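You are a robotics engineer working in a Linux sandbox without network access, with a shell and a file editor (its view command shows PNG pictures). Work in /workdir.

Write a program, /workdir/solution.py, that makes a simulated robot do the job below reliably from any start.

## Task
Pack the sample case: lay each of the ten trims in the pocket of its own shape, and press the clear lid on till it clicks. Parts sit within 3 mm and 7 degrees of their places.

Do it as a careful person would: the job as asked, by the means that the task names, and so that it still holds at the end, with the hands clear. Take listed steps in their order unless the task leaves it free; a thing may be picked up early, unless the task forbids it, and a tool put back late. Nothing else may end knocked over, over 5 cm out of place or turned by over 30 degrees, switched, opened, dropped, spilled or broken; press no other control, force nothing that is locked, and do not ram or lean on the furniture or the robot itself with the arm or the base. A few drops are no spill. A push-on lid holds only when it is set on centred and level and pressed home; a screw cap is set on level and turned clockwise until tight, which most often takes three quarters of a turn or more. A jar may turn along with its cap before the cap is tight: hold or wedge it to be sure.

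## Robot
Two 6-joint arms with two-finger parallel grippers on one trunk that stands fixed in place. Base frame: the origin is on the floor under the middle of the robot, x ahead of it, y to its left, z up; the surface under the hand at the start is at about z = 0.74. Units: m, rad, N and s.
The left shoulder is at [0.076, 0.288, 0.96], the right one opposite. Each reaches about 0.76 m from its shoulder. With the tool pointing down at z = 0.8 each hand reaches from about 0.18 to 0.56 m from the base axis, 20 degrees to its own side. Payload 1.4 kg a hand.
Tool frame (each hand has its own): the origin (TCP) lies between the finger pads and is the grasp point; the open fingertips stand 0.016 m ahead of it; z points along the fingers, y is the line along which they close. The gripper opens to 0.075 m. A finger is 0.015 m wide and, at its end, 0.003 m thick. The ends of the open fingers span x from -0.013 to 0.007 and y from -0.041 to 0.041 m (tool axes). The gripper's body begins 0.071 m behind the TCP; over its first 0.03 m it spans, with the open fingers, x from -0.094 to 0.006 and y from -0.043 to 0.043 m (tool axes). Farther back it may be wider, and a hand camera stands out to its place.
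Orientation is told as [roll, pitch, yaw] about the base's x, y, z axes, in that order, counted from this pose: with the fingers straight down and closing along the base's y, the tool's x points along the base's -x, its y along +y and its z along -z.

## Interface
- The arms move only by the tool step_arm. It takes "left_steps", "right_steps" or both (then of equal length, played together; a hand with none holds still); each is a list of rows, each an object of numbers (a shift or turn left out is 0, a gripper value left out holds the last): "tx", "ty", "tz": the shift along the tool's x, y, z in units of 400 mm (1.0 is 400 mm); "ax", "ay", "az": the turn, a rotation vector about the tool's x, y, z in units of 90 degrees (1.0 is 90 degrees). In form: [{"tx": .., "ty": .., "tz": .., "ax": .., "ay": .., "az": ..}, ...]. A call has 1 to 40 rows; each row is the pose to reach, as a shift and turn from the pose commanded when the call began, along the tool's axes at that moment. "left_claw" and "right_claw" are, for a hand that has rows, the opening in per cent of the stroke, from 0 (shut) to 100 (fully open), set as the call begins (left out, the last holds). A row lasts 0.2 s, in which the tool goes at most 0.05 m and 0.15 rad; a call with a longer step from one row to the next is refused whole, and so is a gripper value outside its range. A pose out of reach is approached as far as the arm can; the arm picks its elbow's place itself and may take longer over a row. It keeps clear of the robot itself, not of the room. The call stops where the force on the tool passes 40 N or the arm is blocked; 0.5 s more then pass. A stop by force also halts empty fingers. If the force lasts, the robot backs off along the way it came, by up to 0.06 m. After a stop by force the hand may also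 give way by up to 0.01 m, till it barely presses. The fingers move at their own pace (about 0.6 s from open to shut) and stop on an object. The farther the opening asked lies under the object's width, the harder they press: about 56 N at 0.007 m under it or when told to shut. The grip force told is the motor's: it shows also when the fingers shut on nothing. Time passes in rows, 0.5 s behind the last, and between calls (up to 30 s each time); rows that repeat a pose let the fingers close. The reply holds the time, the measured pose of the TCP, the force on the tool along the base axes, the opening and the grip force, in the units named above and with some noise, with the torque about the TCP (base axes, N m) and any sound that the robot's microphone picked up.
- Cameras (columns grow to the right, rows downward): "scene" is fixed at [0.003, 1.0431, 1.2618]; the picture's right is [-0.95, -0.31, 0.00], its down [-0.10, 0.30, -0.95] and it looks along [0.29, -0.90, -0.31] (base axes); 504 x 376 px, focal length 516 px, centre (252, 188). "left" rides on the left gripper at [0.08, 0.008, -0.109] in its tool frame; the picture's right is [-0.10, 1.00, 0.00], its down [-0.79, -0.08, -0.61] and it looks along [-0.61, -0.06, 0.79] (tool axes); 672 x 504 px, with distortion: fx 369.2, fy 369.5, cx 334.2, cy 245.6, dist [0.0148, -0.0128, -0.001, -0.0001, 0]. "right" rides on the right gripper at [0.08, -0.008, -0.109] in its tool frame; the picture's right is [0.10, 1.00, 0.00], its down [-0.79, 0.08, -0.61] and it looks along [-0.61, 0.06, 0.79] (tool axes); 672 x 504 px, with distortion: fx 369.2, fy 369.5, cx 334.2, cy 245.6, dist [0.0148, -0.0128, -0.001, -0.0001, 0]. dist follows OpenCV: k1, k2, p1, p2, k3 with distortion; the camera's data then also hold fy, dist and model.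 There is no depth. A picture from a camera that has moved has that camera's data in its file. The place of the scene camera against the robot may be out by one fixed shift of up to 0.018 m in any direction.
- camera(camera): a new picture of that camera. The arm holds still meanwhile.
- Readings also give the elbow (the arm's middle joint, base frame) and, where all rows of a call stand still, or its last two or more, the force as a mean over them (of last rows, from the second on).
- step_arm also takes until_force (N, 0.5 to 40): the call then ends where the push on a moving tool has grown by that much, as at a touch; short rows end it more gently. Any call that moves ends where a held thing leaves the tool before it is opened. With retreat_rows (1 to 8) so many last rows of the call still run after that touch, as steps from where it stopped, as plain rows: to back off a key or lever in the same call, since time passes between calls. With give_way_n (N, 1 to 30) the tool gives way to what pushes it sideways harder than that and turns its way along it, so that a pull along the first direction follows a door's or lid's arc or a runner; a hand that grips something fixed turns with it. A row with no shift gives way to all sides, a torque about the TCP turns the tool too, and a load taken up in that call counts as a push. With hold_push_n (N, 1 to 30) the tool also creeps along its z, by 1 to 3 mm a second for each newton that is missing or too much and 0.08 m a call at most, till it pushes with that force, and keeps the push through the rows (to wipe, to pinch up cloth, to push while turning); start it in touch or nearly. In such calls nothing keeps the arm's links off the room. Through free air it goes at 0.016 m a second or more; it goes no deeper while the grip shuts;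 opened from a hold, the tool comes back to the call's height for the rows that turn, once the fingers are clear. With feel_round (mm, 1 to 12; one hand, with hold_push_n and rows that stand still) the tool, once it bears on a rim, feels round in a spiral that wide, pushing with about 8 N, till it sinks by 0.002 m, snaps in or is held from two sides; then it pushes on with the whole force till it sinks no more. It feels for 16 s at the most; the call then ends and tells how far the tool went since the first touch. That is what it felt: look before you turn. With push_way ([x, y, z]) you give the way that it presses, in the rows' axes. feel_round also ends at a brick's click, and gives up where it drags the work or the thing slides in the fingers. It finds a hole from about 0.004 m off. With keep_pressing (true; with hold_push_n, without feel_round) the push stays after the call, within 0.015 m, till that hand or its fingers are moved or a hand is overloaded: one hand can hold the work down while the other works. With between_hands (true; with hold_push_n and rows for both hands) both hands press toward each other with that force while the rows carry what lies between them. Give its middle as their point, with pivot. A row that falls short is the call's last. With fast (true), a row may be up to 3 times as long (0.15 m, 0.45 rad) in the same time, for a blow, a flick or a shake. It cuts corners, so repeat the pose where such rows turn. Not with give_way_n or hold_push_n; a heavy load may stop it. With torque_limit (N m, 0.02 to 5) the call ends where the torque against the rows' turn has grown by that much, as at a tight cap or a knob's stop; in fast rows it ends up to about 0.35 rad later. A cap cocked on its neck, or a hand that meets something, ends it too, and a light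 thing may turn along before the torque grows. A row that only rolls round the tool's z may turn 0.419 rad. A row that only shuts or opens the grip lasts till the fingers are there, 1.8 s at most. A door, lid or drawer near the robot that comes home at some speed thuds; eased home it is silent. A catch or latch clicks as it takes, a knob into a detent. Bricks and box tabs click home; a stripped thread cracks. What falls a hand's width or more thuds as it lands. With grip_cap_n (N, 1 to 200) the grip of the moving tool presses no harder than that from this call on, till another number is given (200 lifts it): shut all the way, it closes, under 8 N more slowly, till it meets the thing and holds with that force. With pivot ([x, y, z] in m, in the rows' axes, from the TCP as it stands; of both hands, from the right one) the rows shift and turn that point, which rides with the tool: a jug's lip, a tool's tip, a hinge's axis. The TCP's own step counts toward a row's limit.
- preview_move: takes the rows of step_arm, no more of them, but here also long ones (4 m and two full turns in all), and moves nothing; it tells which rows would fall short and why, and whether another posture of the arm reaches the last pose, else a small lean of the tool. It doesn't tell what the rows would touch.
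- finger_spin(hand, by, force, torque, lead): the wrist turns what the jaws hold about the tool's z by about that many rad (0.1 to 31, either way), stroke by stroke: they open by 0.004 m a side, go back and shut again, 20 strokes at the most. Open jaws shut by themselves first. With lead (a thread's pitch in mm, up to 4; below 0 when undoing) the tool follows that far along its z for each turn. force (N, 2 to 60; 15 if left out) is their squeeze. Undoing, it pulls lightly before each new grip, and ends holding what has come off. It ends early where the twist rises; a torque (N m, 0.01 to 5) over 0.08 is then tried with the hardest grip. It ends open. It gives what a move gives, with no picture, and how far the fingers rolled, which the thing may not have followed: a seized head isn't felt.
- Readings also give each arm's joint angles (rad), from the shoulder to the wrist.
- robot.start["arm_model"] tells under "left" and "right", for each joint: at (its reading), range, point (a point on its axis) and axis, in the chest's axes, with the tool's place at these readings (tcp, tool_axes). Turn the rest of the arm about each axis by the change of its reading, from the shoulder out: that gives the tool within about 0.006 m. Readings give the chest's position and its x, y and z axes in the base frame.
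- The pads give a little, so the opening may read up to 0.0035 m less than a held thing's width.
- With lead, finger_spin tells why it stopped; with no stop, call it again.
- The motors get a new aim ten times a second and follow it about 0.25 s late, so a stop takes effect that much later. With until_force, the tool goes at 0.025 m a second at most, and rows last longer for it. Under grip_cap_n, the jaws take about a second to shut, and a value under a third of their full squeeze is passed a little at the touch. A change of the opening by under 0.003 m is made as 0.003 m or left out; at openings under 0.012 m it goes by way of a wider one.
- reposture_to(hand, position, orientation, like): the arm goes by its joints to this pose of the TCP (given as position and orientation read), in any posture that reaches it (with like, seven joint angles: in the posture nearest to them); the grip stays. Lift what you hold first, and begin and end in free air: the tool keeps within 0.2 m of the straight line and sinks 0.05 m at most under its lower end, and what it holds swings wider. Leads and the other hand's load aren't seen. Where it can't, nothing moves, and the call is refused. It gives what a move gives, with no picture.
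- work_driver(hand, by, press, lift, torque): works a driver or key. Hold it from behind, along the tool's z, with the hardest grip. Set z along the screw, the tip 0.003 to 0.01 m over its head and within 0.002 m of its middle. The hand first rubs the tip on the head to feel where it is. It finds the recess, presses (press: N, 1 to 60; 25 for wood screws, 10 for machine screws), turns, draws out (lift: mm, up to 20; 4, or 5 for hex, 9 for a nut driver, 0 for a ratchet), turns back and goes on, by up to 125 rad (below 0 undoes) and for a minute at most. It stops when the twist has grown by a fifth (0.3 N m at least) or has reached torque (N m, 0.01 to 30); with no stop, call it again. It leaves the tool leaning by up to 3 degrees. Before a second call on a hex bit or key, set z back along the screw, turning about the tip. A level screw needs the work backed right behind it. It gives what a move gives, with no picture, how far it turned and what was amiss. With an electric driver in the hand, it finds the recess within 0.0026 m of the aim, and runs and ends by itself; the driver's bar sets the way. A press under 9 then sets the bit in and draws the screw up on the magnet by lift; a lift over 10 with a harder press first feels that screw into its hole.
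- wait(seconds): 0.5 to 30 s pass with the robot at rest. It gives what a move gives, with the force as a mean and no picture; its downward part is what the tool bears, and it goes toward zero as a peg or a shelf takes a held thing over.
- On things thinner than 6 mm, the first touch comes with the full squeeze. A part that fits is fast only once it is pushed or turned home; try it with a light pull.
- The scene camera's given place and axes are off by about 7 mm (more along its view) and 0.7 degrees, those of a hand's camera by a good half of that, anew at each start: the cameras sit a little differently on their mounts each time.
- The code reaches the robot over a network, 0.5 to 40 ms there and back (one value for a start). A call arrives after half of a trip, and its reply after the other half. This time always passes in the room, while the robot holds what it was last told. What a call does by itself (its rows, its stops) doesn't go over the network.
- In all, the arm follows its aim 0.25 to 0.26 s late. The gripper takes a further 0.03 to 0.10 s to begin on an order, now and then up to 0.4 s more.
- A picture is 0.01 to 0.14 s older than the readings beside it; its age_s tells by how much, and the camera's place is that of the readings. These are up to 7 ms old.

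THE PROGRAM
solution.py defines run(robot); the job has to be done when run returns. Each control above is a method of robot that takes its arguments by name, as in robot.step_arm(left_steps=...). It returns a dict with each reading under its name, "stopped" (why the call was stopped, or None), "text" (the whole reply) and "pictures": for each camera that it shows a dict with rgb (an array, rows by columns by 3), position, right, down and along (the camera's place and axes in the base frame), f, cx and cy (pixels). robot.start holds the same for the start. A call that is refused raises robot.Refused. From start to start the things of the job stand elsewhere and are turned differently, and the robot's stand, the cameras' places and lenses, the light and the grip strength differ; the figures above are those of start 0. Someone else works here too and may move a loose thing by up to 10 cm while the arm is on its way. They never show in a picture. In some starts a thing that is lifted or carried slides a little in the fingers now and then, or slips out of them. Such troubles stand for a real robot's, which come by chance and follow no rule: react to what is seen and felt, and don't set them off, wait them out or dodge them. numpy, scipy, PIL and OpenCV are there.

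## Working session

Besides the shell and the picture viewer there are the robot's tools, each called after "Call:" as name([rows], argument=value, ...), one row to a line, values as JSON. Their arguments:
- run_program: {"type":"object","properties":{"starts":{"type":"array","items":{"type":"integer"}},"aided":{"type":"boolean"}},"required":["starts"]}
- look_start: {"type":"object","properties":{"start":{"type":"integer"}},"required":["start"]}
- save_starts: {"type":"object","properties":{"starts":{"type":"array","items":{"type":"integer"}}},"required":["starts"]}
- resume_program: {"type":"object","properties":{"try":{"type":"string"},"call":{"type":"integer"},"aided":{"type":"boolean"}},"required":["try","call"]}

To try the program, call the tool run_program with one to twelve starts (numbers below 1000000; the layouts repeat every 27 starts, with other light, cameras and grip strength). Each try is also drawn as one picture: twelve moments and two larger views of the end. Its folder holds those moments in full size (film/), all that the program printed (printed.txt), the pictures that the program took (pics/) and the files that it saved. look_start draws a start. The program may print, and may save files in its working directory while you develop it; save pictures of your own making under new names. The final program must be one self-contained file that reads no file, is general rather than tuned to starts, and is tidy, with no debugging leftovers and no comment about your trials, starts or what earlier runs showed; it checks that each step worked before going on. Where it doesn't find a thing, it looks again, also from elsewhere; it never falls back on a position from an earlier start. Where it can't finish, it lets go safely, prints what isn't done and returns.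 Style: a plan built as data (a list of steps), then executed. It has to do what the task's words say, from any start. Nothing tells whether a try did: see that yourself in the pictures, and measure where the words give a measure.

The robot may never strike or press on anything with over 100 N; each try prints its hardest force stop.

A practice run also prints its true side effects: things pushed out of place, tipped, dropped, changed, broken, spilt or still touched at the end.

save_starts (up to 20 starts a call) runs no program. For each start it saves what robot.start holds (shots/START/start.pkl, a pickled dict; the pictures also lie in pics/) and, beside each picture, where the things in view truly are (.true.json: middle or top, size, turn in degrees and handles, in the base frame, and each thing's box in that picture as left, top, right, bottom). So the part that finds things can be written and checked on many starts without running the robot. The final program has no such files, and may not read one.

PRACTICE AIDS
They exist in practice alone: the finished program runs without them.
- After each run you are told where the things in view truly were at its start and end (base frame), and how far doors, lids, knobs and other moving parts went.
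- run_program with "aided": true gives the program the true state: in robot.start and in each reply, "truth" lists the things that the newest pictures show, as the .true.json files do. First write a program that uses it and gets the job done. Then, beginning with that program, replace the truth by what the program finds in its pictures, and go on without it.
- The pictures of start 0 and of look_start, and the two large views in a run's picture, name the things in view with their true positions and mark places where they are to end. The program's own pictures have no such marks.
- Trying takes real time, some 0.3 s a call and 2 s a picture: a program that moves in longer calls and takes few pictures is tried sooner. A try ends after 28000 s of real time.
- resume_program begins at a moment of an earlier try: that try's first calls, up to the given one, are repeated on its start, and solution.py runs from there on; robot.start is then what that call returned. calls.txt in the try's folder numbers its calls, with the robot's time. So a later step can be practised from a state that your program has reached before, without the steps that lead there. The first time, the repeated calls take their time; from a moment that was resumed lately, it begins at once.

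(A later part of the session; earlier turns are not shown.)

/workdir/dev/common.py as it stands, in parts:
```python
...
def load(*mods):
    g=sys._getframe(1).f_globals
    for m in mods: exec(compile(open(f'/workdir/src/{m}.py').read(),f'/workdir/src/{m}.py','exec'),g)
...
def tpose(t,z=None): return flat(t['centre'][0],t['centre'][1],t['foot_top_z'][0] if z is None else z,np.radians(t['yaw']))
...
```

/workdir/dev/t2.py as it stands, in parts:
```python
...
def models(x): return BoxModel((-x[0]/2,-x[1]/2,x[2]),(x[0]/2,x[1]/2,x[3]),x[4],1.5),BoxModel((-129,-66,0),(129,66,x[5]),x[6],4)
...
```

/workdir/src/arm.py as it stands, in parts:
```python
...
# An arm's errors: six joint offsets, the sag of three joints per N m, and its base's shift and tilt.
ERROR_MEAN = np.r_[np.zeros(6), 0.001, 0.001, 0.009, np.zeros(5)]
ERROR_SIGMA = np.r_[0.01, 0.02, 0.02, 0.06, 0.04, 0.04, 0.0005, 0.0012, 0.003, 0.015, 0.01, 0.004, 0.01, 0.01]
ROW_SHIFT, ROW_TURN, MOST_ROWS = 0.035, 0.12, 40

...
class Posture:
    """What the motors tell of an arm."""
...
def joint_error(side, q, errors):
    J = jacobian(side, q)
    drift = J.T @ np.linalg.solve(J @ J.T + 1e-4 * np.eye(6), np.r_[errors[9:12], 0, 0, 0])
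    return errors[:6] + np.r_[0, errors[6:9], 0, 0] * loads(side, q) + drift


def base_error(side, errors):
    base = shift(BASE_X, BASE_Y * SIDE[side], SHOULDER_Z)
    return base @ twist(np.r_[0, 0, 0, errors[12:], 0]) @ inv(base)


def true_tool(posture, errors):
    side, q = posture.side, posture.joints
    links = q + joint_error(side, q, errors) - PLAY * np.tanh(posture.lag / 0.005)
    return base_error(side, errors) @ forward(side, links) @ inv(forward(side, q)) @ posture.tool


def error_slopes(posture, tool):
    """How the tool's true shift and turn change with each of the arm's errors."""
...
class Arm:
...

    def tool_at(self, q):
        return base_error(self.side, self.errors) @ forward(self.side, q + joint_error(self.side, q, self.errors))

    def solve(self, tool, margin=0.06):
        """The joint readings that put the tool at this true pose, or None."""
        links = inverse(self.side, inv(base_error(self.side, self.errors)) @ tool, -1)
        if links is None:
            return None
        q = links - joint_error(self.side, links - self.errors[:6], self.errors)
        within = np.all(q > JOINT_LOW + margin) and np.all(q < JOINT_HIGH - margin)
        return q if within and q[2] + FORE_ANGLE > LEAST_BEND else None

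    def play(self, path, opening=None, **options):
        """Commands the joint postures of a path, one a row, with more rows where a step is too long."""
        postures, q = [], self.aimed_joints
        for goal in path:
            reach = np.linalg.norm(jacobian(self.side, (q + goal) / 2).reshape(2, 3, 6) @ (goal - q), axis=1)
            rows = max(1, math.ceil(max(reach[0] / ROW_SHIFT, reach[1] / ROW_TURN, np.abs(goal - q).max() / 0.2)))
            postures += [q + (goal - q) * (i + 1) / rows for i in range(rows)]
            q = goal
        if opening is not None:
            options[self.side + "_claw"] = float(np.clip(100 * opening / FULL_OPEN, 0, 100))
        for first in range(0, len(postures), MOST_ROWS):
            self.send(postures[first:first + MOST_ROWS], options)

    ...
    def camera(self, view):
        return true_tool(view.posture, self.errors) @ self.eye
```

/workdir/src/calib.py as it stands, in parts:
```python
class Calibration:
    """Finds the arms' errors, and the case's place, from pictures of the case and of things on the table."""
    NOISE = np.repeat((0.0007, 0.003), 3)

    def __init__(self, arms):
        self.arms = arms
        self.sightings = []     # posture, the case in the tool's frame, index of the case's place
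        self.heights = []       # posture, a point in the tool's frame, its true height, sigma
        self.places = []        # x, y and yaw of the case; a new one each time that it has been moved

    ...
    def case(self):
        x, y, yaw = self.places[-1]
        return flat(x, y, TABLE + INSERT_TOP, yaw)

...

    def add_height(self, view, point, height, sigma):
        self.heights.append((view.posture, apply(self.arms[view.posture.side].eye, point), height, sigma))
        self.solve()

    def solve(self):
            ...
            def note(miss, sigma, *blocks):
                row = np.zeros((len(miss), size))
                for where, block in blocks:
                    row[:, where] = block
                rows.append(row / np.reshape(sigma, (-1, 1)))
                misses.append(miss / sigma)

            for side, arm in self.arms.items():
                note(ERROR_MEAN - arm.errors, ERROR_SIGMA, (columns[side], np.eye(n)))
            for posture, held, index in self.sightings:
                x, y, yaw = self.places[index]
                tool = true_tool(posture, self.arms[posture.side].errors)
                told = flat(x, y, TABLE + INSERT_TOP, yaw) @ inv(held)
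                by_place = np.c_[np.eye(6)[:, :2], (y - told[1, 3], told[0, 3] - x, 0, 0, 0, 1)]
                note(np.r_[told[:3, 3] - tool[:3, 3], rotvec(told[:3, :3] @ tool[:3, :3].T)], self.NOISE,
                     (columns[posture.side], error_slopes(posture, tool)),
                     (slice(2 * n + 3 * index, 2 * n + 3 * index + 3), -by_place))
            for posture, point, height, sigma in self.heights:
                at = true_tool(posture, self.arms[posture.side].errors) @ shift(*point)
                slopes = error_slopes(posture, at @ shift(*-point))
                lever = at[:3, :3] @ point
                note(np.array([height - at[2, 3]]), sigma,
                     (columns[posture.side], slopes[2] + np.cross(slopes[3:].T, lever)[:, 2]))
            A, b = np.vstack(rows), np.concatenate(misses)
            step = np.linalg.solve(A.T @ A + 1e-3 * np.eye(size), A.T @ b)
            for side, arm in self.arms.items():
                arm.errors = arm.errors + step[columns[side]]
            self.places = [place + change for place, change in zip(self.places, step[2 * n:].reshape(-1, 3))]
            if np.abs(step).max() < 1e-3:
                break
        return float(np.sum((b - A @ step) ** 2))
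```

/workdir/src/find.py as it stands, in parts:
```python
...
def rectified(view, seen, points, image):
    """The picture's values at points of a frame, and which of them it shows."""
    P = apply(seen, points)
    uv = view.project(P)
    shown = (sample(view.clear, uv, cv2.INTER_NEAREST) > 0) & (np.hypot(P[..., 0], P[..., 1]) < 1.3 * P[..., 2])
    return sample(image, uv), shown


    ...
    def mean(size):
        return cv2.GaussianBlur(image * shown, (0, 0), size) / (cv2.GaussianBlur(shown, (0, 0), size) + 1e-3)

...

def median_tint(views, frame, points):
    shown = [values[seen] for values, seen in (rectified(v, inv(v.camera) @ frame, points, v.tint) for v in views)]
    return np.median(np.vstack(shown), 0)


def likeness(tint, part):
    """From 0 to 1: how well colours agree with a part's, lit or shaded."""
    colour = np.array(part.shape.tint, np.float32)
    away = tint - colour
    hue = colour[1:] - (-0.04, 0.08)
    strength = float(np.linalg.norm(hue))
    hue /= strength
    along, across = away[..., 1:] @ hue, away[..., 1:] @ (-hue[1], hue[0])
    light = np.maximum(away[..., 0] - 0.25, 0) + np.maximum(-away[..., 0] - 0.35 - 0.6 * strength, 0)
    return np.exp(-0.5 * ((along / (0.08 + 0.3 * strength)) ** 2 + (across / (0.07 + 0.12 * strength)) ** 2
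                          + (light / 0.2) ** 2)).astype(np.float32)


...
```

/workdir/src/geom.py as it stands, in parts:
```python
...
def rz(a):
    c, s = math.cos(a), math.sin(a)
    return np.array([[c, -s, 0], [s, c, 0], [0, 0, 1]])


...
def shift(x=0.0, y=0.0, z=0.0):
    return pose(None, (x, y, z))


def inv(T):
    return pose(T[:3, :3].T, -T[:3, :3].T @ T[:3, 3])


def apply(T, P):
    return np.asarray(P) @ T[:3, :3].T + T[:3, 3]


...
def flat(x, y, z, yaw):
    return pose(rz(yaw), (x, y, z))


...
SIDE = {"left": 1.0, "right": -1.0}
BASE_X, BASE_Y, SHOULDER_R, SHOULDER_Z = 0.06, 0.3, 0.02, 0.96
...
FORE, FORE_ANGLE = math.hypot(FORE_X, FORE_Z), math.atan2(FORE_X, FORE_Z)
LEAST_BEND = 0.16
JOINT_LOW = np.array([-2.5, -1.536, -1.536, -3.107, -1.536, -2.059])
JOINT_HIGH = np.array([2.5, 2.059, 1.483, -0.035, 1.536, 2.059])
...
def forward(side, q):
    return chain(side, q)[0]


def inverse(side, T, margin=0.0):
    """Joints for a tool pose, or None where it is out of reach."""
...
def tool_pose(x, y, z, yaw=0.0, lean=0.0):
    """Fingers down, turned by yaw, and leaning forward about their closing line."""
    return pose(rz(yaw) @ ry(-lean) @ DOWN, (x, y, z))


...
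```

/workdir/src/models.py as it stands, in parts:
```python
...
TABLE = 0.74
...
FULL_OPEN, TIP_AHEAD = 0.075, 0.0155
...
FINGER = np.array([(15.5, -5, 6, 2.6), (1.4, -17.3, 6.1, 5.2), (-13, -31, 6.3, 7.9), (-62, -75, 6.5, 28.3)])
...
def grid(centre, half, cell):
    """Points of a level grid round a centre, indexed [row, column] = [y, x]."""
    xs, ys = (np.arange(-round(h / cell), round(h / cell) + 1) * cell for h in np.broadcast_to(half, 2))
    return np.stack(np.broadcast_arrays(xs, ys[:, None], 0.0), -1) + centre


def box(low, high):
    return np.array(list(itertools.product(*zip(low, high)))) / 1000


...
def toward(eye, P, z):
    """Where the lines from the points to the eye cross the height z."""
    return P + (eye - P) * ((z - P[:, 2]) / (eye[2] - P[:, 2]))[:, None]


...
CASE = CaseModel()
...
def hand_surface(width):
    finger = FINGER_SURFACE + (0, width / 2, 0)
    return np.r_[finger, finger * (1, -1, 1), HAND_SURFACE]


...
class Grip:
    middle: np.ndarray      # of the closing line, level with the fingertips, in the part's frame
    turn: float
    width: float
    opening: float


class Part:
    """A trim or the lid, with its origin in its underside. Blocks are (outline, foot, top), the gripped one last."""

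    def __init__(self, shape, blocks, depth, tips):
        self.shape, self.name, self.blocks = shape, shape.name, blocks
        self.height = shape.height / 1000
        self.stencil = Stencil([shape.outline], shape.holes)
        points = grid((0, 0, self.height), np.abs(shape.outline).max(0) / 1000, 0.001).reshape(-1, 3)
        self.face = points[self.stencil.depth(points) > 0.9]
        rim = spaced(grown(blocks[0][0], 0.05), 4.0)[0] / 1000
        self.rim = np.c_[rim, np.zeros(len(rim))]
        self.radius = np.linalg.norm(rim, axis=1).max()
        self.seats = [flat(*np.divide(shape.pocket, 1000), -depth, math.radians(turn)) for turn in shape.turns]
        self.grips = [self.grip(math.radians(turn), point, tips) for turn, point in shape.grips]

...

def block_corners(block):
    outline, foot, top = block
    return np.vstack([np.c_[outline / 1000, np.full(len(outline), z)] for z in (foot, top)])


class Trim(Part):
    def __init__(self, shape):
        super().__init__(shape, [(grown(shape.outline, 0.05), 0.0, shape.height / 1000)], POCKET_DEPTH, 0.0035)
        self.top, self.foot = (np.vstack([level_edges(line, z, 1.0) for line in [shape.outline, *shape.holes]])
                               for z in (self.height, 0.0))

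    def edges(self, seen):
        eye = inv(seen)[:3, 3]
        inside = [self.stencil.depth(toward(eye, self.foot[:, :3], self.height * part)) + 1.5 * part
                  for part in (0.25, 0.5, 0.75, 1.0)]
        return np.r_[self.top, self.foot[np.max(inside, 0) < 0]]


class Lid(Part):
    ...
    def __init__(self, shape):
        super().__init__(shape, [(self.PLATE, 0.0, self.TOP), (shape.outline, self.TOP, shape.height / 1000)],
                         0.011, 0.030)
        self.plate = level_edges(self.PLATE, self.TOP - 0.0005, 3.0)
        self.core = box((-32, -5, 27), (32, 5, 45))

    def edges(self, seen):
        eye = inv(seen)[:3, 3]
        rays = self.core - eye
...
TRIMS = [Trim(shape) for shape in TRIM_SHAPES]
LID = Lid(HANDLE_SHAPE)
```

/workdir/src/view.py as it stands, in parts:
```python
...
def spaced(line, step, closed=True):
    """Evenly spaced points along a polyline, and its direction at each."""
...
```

```bash
cd /workdir && python - <<'EOF'
p='src/arm.py';s=open(p).read()
s=s.replace('''ERROR_MEAN = np.r_[np.zeros(6), 0.001, 0.001, 0.009, np.zeros(5)]
ERROR_SIGMA = np.r_[0.01, 0.02, 0.02, 0.06, 0.04, 0.04, 0.0005, 0.0012, 0.003, 0.015, 0.01, 0.004, 0.01, 0.01]
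''','''ERROR_MEAN = np.r_[np.zeros(6), 0.0008, 0.0009, 0.0087, np.zeros(4), -0.013]
ERROR_SIGMA = np.r_[0.01, 0.012, 0.012, 0.06, 0.04, 0.06, 0.0004, 0.0006, 0.002, 0.02, 0.01, 0.004, 0.007, 0.007]
''')
old=s[s.index("    def tool_at"):s.index("    def play")]
new='''    def tool_at(self, q):
        return base_error(self.side, self.errors) @ forward(self.side, q + joint_error(self.side, q, self.errors))

    def links(self, tool):
        """The true joint angles for a true pose, or None; a quick test of reach."""
        links = inverse(self.side, inv(base_error(self.side, self.errors)) @ tool, JOINT_MARGIN)
        return links if links is not None and links[2] + FORE_ANGLE > LEAST_BEND else None

    def solve(self, tool, margin=JOINT_MARGIN):
        """The joint readings that put the tool at a true pose, or None."""
        links = inverse(self.side, inv(base_error(self.side, self.errors)) @ tool, margin / 2)
        if links is None:
            return None
        q = links - self.errors[:6]
        for _ in range(40):
            miss = links - q - joint_error(self.side, q, self.errors)
            q = q + miss * min(1.0, 0.3 + 0.5 * abs(q[2] + FORE_ANGLE))
            if np.abs(miss).max() < 2e-4:
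                within = np.all(q > JOINT_LOW + margin) and np.all(q < JOINT_HIGH - margin)
                return q if within and q[2] + FORE_ANGLE > LEAST_BEND else None
        return None

'''
s=s.replace(old,new)
s=s.replace("ROW_SHIFT, ROW_TURN, MOST_ROWS = 0.035, 0.12, 40","ROW_SHIFT, ROW_TURN, MOST_ROWS, JOINT_MARGIN = 0.035, 0.12, 40, 0.05")
open(p,'w').write(s)
p='src/geom.py';s=open(p).read()
s=s.replace("LEAST_BEND = 0.16","LEAST_BEND = 0.22")
open(p,'w').write(s)
p='src/calib.py';s=open(p).read()
s=s.replace('''                note(ERROR_MEAN - arm.errors, ERROR_SIGMA, (columns[side], np.eye(n)))
''','''                note(ERROR_MEAN - arm.errors, ERROR_SIGMA, (columns[side], np.eye(n)))
                ahead = tool_pose(0.38, BASE_Y * SIDE[side], 0.85)
                posture = Posture(side, inverse(side, ahead), np.zeros(6), ahead)
                tool = true_tool(posture, arm.errors)
                note((ahead - tool)[:3, 3], 0.002, (columns[side], error_slopes(posture, tool)[:3]))
''')
a=s.index("            for posture, point, height, sigma in self.heights:");b=s.index("            A, b = np.vstack")
s=s[:a]+s[b:]
a=s.index("    def add_height");b=s.index("    def solve")
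s=s[:a]+s[b:]
s=s.replace("        self.heights = []       # posture, a point in the tool's frame, its true height, sigma\n","")
s=s.replace("from pictures of the case and of things on the table.","from pictures of the case.")
open(p,'w').write(s)
EOF
cat > src/bench.py <<'EOF'

# ------------------------------------------------------------------ the bench


def disc(radius):
    return cv2.getStructuringElement(cv2.MORPH_ELLIPSE, (2 * radius + 1,) * 2)


class Bench:
    """Where the case and the parts are, and how high everything else stands on the table."""
    CELL = 0.002
    POINTS = grid((0.45, 0, TABLE), (0.5, 0.7), CELL)
    LEVELS = (0.2, 0.16, 0.13, 0.1, 0.08, 0.06, 0.045, 0.035, 0.027, 0.02, 0.015, 0.01, 0.006, 0.0)
    TAPE = np.array([0.05, 0.0, -0.2])

    def __init__(self):
        self.case = None
        self.loose = {}         # part: its place
        self.packed = {}        # part: its place in the case's frame
        self.corners = []       # points known to be on the table
        self.relief = np.where(self.POINTS[..., 0] < 0.24, 0.06, 0.3).astype(np.float32)

    @classmethod
    def cells(cls, P):
        return (P[..., :2] - cls.POINTS[0, 0, :2]) / cls.CELL

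    def places(self):
        return {**self.loose, **{part: self.case @ seat for part, seat in self.packed.items()}}

    def blocks(self, without=()):
        """The corners of each known block in the base frame, but for the gripped blocks of some parts."""
        things = [(CASE.blocks, self.case)]
        things += [(part.blocks[:-1] if part in without else part.blocks, place) for part, place in self.places().items()]
        return [apply(place, block_corners(block)) for blocks, place in things for block in blocks]

    def carve(self, views):
        """Lowers the relief under every ray that reaches bare table, tape or a known thing."""
        wood = median_tint(views, np.eye(4), grid((0.48, 0, TABLE), (0.25, 0.33), 0.01).reshape(-1, 3), white=True)
        for view in views:
            tint, shown = rectified(view, inv(view.camera), self.POINTS, view.tint)
            away, to_tape = (tint - view.white - wood) * (0.25, 1, 1), (self.TAPE - wood) * (0.25, 1, 1)
            mix = np.clip(away @ to_tape / (to_tape @ to_tape), 0, 1)[..., None]
            pale = (np.linalg.norm(away - mix * to_tape, axis=2) < 0.11) & (mix[..., 0] > 0.3)
            thin = cv2.morphologyEx(pale.astype(np.uint8), cv2.MORPH_TOPHAT, disc(8))
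            free = thin | (np.linalg.norm(away, axis=2) < 0.14)
            eye = view.camera[:3, 3]
            for corners in self.blocks():
                shadow = np.round(self.cells(toward(eye, corners, TABLE))).astype(np.int32)
                cv2.fillConvexPoly(free, cv2.convexHull(shadow), 1)
                cv2.polylines(free, [cv2.convexHull(shadow)], True, 1, 6)
            free = cv2.erode(cv2.morphologyEx(free, cv2.MORPH_CLOSE, disc(1)) * shown, disc(1))
            for level in self.LEVELS:
                scale = 1 - level / (eye[2] - TABLE)
                if scale > 0.1:
                    shrink = np.c_[np.eye(2) * scale, self.cells(eye) * (1 - scale)]
                    under = cv2.warpAffine(free, shrink, free.shape[::-1], flags=cv2.INTER_NEAREST) > 0
                    self.relief[under] = np.minimum(self.relief[under], level)

    def on_table(self, P):
        hull = cv2.convexHull(np.vstack(self.corners)[:, :2].astype(np.float32))
        return cv2.pointPolygonTest(hull, (float(P[0]), float(P[1])), True) > 0.01


class Terrain:
    """Heights for planning, with a narrow and a wide margin round everything."""

    def __init__(self, bench, without=()):
        known = np.zeros_like(bench.relief)
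        for corners in sorted(bench.blocks(without), key=lambda corners: corners[:, 2].max()):
            outline = cv2.convexHull(np.round(bench.cells(corners) * 16).astype(np.int32))
            cv2.fillConvexPoly(known, outline, float(corners[:, 2].max() - TABLE), shift=4)
        every = np.maximum(known, bench.relief)
        self.layers = np.dstack([cv2.dilate(known, disc(1)), cv2.dilate(bench.relief, disc(1)),
                                 cv2.dilate(every, disc(4)), cv2.dilate(every, disc(10))])

    def heights(self, P):
        """Over the table at these points: known things, unknown things, and all with 8 and 20 mm of margin."""
        u, v = np.clip(np.round(Bench.cells(P)).astype(int), 0, np.array(self.layers.shape[1::-1]) - 1).T
        return self.layers[v, u]

    def depths(self, P):
        """How deep the points reach into each of the four layers."""
        return (self.heights(P) + TABLE - P[:, 2:]).max(0)
EOF
cat > src/plan.py <<'EOF'

# ------------------------------------------------------------------- planning

LEANS = np.radians([0, 10, 20, 28, 35, 41, 46, 51, 56, 61, -12, -24, -36])
PAD = np.array([(x, 0, z) for z in np.arange(15.5, -25, -0.5)
                for x in np.arange(6, np.interp(-z, -FINGER[:, 0], FINGER[:, 1]), -0.5)]) / 1000


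@dataclass(eq=False)
class Hold:
    """One way of holding a part."""
    arm: Arm
    grip: Grip
    lean: float
    tool: np.ndarray        # in the part's frame
    cost: float


@dataclass
class Move:
    """Take a part with a hold and set it down at a place; a seat is a place in the case's frame."""
    hold: Hold
    cost: float
    place: np.ndarray = None
    seat: np.ndarray = None


def holds_of(part, arms):
    holds = []
    for lean in LEANS:
        R = tool_pose(0, 0, 0, 0, lean)
        pad = apply(R, PAD)
        low = pad[:, 2].min()
        for grip in part.grips:
            touch = np.array([pad[pad[:, 2] < low + part.height - grip.middle[2], 0].mean(), 0, low])
            for quarter in (-0.5, 0.5):
                tool = flat(*grip.middle, grip.turn + quarter * math.pi) @ shift(*-touch) @ R
                holds += [Hold(arm, grip, lean, tool, 2 * lean ** 2 + grip.cost) for arm in arms]
    return holds


def clear_of_robot(side, P):
    beside = np.hypot(P[:, 0] - BASE_X, np.abs(P[:, 1]) - BASE_Y)
    return P[:, 0].min() > 0.1 and beside.min() > 0.1 and (P[:, 1] * SIDE[side]).min() > -0.3


def pose_cost(arm, tool, opening, terrain):
    """What it costs to land the hand at a pose; infinite where it is out of reach or would hit something."""
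    links = arm.links(tool)
    if links is None:
        return math.inf
    hand = hand_surface(opening)
    P = apply(tool, hand)
    P[:, 2] -= 0.045 * np.maximum(-hand[:, 2], 0)
    known, unknown, near, _ = terrain.depths(P)
    if known > 0.0005 or unknown > 0.012 or not clear_of_robot(arm.side, P):
        return math.inf
    room = np.minimum(links - JOINT_LOW, JOINT_HIGH - links)
    return (300 * max(unknown, 0) + 30 * np.clip(near, 0, 0.02) + 4 * max(0.9 - links[2] - FORE_ANGLE, 0) ** 2
            + 8 * np.sum(np.maximum(0.25 - room, 0) ** 2) + 0.3 * links[4] ** 2)


def can_land(arm, tool):
    return all(arm.solve(shift(z=rise) @ tool) is not None for rise in (0, 0.03))


class Planner:
    """Finds the next move for one part."""

    def __init__(self, bench, arms, part):
        self.bench, self.part = bench, part
        self.terrain = Terrain(bench, [part])
        self.holds = holds_of(part, arms)
        self.finals = self.final_moves()

    def final_moves(self):
        moves = []
        for hold, seat in itertools.product(self.holds, self.part.seats):
            if abs(hold.lean) < 0.65 and hold.grip.firm:
                tool = shift(z=0.002) @ self.bench.case @ seat @ hold.tool
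                cost = pose_cost(hold.arm, tool, hold.grip.release, self.terrain)
                if cost < math.inf and can_land(hold.arm, tool):
                    moves.append(Move(hold, 2 * (cost + hold.cost), seat=seat))
        return sorted(moves, key=lambda move: move.cost)

    def takes(self, place):
        """The holds that can take the part from a place, with their costs, the cheapest first."""
        costs = [(hold.cost + pose_cost(hold.arm, place @ hold.tool, hold.grip.opening, self.terrain), hold)
                 for hold in self.holds]
        return [(cost, hold) for cost, hold in sorted(costs, key=lambda pair: pair[0])
                if cost < math.inf and can_land(hold.arm, place @ hold.tool)]

    def direct(self, place, limit=math.inf):
        """The cheapest move from a place straight to the seat, if one costs less than the limit."""
        best, tried = None, set()
        for move in self.finals:
            if move.cost >= limit:
                break
            hold = move.hold
            if hold not in tried:
                tried.add(hold)
                cost = move.cost + pose_cost(hold.arm, place @ hold.tool, hold.grip.opening, self.terrain)
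                if cost < limit and can_land(hold.arm, place @ hold.tool):
                    best, limit = Move(hold, cost, seat=move.seat), cost
        return best

    def free_places(self, count):
        """Places spread over the bare table where the part would lie clear of everything."""
        bench = copy.copy(self.bench)
        bench.loose = {part: place for part, place in bench.loose.items() if part is not self.part}
        terrain, layer = Terrain(bench), 2 if self.part is LID else 3
        body = np.vstack([self.part.rim * scale for scale in (1, 0.85, 0.7, 0.5, 0.3, 0.1)])
        draws = np.random.default_rng(0).uniform((0.2, -0.35, -math.pi), (0.72, 0.35, math.pi), (20 * count, 3))
        places = (flat(x, y, TABLE, yaw) for x, y, yaw in draws if bench.on_table((x, y)))
        return itertools.islice((place for place in places if terrain.depths(apply(place, body))[layer] < 0.002), count)

    def relay(self, place, onward, limit=math.inf):
        """The cheapest move to a free place; onward(place, limit) tells the cost of what follows from there."""
        takes, best = self.takes(place)[:16], None
        for stop in self.free_places(500) if takes else ():
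            way = 2 * np.linalg.norm((stop - place)[:2, 3])
            for cost, hold in takes:
                if cost + way >= limit:
                    break
                cost += way + pose_cost(hold.arm, stop @ hold.tool, hold.grip.opening, self.terrain)
                if cost < limit and can_land(hold.arm, stop @ hold.tool):
                    cost += onward(stop, limit - cost)
                    if cost < limit:
                        best, limit = Move(hold, cost, place=stop), cost
                    break
        return best

    def next_move(self, place):
        def onward(stop, limit):
            move = self.direct(stop, limit - RELAY_COST)
            return move.cost + RELAY_COST if move else math.inf

        direct = self.direct(place)
        limit = direct.cost if direct else math.inf
        return limit > RELAY_COST and self.relay(place, onward, limit) or direct


RELAY_COST = 2.5
EOF
python - <<'EOF'
p='/workdir/src/models.py';s=open(p).read()
s=s.replace('''    width: float
    opening: float

''','''    width: float
    cost: float
    firm: bool              # whether it keeps the part square in the fingers

    @property
    def opening(self):
        return min(FULL_OPEN, self.width + (0.016 if self.firm else 0.022))

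    @property
    def release(self):
        return min(FULL_OPEN, self.width + 0.007)

''')
a=s.index("        self.grips = [self.grip(");b=s.index("def block_corners")
s=s[:a]+'''        self.grips = [self.grip(turn, point, tips, 0.15 * rank, True) for rank, (turn, point) in enumerate(shape.grips)]

    def grip(self, degrees, point, tips, cost, firm):
        turn = math.radians(degrees)
        line = (spaced(self.shape.outline, 0.5)[0] - point) @ rz(turn)[:2, :2]
        reach = line[np.abs(line[:, 1]) < 6, 0] / 1000
        middle = np.r_[np.divide(point, 1000), tips] + rz(turn)[:, 0] * (reach.max() + reach.min()) / 2
        return Grip(middle, turn, np.ptp(reach), cost, firm)


'''+s[b:]
open(p,'w').write(s)
p='/workdir/src/find.py';s=open(p).read()
a=s.index("def median_tint");b=s.index("def likeness")
s=s[:a]+'''def median_tint(views, frame, points, white=False):
    samples = []
    for view in views:
        tint, shown = rectified(view, inv(view.camera) @ frame, points, view.tint)
        samples.append(tint[shown] - (view.white if white else 0))
    return np.median(np.vstack(samples), 0)


'''+s[b:]
open(p,'w').write(s)
EOF
cat > dev/lay.py <<'EOF'
from common import *
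load('shapes','view','models','find','arm','calib','bench','plan')
L=pickle.load(open('/workdir/out/layouts.pkl','rb'))
def fake_arms(rng):
    arms=[]
    for s in SIDE:
        a=Arm.__new__(Arm);a.side=s;e=ERROR_MEAN.copy();e[3:6]=rng.normal(0,1,3)*(.04,.02,.04);e[9]=.255*e[3];a.errors=e;arms.append(a)
    return arms
def bench_of(n):
    T=L[n];b=Bench();b.relief[:]=0;b.relief[b.POINTS[...,0]<.15]=.06
    b.case=tpose(T['sample case'],.761)
    for p in TRIMS+[LID]: b.loose[p]=tpose(T['sample case lid' if p is LID else p.name])
    names={p.name for p in TRIMS}|{'sample case','sample case lid'}
    for k,t in T.items():
        if k not in names:
            c=apply(tpose(t),box(np.array(t['size'])*-500,np.array(t['size'])*500))
            cv2.fillConvexPoly(b.relief,cv2.convexHull(np.round(b.cells(c)).astype(np.int32)),t['foot_top_z'][1]-.74+.005)
    b.corners=b.blocks()
    return b
def rad(P): return min(np.hypot(P[0,3]-.06,P[1,3]-y) for y in (.3,-.3))
if __name__=='__main__':
  for n in [int(a) for a in sys.argv[1:]]:
    b=bench_of(n);arms=fake_arms(np.random.default_rng(n));t0=time.time();out=''
    todo=sorted(TRIMS,key=lambda p:rad(b.loose[p]))+[LID];fails=[]
    for p in todo:
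        s=''
        for k in range(3):
            m=Planner(b,arms,p).next_move(b.loose[p])
            if not m: s+='X';fails.append((p.name,round(rad(b.loose[p]),3),bool(Planner(b,arms,p).takes(b.loose[p]))));break
            s+='%s%d'%(m.hold.arm.side[0],round(np.degrees(m.hold.lean)))
            if m.seat is not None: del b.loose[p];b.packed[p]=m.seat;break
            b.loose[p]=m.place
        out+=s+' '
    print(n,out,fails,'%.0fs'%(time.time()-t0),flush=True)
EOF
export OMP_NUM_THREADS=1; (python dev/lay.py $(seq 0 13) > /tmp/a.txt 2>&1 & python dev/lay.py $(seq 14 26) > /tmp/b.txt 2>&1; wait); cat /tmp/a.txt /tmp/b.txt
```

```text
0 r0 r0 r0 r0 r0 l10l0 l20 l28 r20 r41r0 r10  [] 7s
1 r0 l0 r0 r10 l0 r10 l10 r20 l28 r41r0 X  [('lid', np.float64(0.686), False)] 10s
2 l0 l0 l0 l0 l10 l0 l0 l28l0 r41r10 X l0  [('strap hook', np.float64(0.646), False)] 6s
3 l0 r28 r20 r10 l0 r10 l0 l20 r35 l35 X  [('lid', np.float64(0.713), False)] 5s
4 l0 l0 r10 r-12 r0 l10 l20l0 l20 r28r0 X r28  [('wedge cord lock', np.float64(0.674), False)] 7s
5 r0 l0 l0 r0 l0 l0 l0 r20 r28 l35l0 r46l0  [] 9s
6 l0 l0 l0 l0 l0 l0 r10 r10 r35r-12 r46r10 l0  [] 6s
7 r0 l-12 r0 r10r0 l20 l20 r20r0 l28 r35 r46r0 X  [('lid', np.float64(0.721), False)] 19s
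8 l-12 l0 l0 l0 l0 r0 l0 r0 r10 l28 l0  [] 7s
9 l0 l0 r0 l0 l0 l0 r10 r35 l46l0 l41l0 l0  [] 8s
10 l0 l0 l0 l0 r10 r-12 l0l0 l28 r28r0 r41r0 l35  [] 9s
11 l0 r0 r10 l0 r20 l-12 r28 X X X r35  [('ladder lock', np.float64(0.677), False), ('strap slider', np.float64(0.69), False), ('bell cord end', np.float64(0.727), False)] 8s
12 l0 l0 l0 l0 l0 l0 r-12 r0 r28 X l20  [('ladder lock', np.float64(0.663), False)] 5s
13 r0 r10 r0 r0 l0 r10 r20 r20 l20 r51r0 r56r0  [] 9s
14 r0 r0 l0 l20 r0 l20 l0 r28 r35r0 l35 r41r0  [] 13s
15 l0 l0 l0 r10 l0 l0 r28 l20 l51l0 X l51l0  [('strap hook', np.float64(0.697), False)] 7s
16 l0 l0 r10 r28 l0 r28 l0 l28 r51l0 X l0  [('ladder lock', np.float64(0.7), False)] 5s
17 l0 l10 l0 l0 l0 l10 r10l0 l0 l28 r35l0 l51l0  [] 7s
18 r0r0 r0 r0 r0 l0 r0 l0 l0 l20 r0 r35  [] 9s
19 l0 l-12 r0 l0 l0 r0 l0 r10 r20 r41r0 l-12  [] 8s
20 l0 l0 r0 r0 l0 l0 r0 l0 l10 r28 l35  [] 7s
21 r0 l0 l0 l0 l0 r0 l0 r0 l10 r0 r35  [] 7s
22 r0 l10 r0 l0 l0 l10 r35r0 X l51l10 X r0  [('wedge cord lock', np.float64(0.663), False), ('round ring', np.float64(0.688), False)] 18s
23 l0 r10 l20 l0 l0 r35 l10 l20 r28 X l46l0  [('strap hook', np.float64(0.661), False)] 7s
24 l0 l0 l0 l0 l10 l0 r28 r28r10 l41l0 X l51l0  [('strap hook', np.float64(0.715), False)] 7s
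25 l0 r0 l0 r0 l0 l0 r10 l10 r35 X l-12  [('strap hook', np.float64(0.664), False)] 11s
26 l0 r10 r0 l0 r0 l0 l20 r-12 l46l10 r46r0 r28  [] 10s
```

```bash
cd /workdir && python - <<'EOF'
p='/workdir/src/models.py';s=open(p).read()
s=s.replace('''                               for z in (self.height, 0.0))

    def edges(self, seen):
        eye = inv(seen)[:3, 3]
        inside''','''                               for z in (self.height, 0.0))
        centre = spaced(self.blocks[0][0], 1.0)[0].mean(0)
        self.grips += [self.grip(turn, centre, 0.003, 1.0, False) for turn in range(0, 180, 15)
                       if min(abs(turn - firm) for firm, _ in shape.grips) > 7]

    def edges(self, seen):
        eye = inv(seen)[:3, 3]
        inside''')
s=s.replace('''        self.core = box((-32, -5, 27), (32, 5, 45))
''','''        self.core = box((-32, -5, 27), (32, 5, 45))
        self.grips += [self.grip(90 + turn, (x, 0), 0.030, 1.0 + abs(turn) / 15, False)
                       for turn in (0, -12, 12) for x in (-20, 20)]
''')
open(p,'w').write(s)
p='/workdir/dev/lay.py';s=open(p).read()
s=s.replace("fails.append((p.name,round(rad(b.loose[p]),3),bool(Planner(b,arms,p).takes(b.loose[p]))));break","b2=copy.copy(b);b2.loose={p:b.loose[p]};fails.append((p.name,float(round(rad(b.loose[p]),3)),bool(Planner(b,arms,p).takes(b.loose[p])),bool(Planner(b2,arms,p).takes(b.loose[p]))));break")
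open(p,'w').write(s)
EOF
export OMP_NUM_THREADS=1; (python dev/lay.py 1 2 3 4 7 11 > /tmp/a.txt 2>&1 & python dev/lay.py 12 15 16 22 23 24 25 > /tmp/b.txt 2>&1; wait); cat /tmp/a.txt /tmp/b.txt
```

```text
1 r0 l0 r0 r10 l0 r10 l10 r20 l28 r41r0 r61r0  [] 12s
2 l0 l0 l0 l0 l10 l0 l0 l28l0 r41r10 r51l0 l0  [] 9s
3 l0 r28 r20 r10 l0 r10 l0 l20 r35 l35 l61l0  [] 7s
4 l0 l0 r10 r-12 r0 l10 l20l0 l20 r28r0 X r28  [('wedge cord lock', 0.674, False, True)] 9s
7 r0 l-12 r0 r10r0 l20 l20 r20r0 l28 r35 r46r0 X  [('lid', 0.721, False, False)] 20s
11 l0 r0 r10 l0 r20 l-12 r28 r51r0 X X r35  [('strap slider', 0.69, False, True), ('bell cord end', 0.727, False, False)] 9s
12 l0 l0 l0 l0 l0 l0 r-12 r0 r28 r51r0 l20  [] 6s
15 l0 l0 l0 r10 l0 l0 r28 l20 l51l0 X l51l0  [('strap hook', 0.697, False, False)] 9s
16 l0 l0 r10 r28 l0 r28 l0 l28 r41l0 X l0  [('ladder lock', 0.7, False, False)] 6s
22 r0 l10 r0 l0 l0 l10 r35r0 r51r0 l51l10 X r0  [('round ring', 0.688, False, True)] 28s
23 l0 r10 l20 l0 l0 r35 l10 l20 r28 X l46l0  [('strap hook', 0.661, False, False)] 7s
24 l0 l0 l0 l0 l10 l0 r28 r28r10 l41l0 X l51l0  [('strap hook', 0.715, False, False)] 8s
25 l0 r0 l0 r0 l0 l0 r10 l10 r35 X l-12  [('strap hook', 0.664, False, False)] 10s
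```

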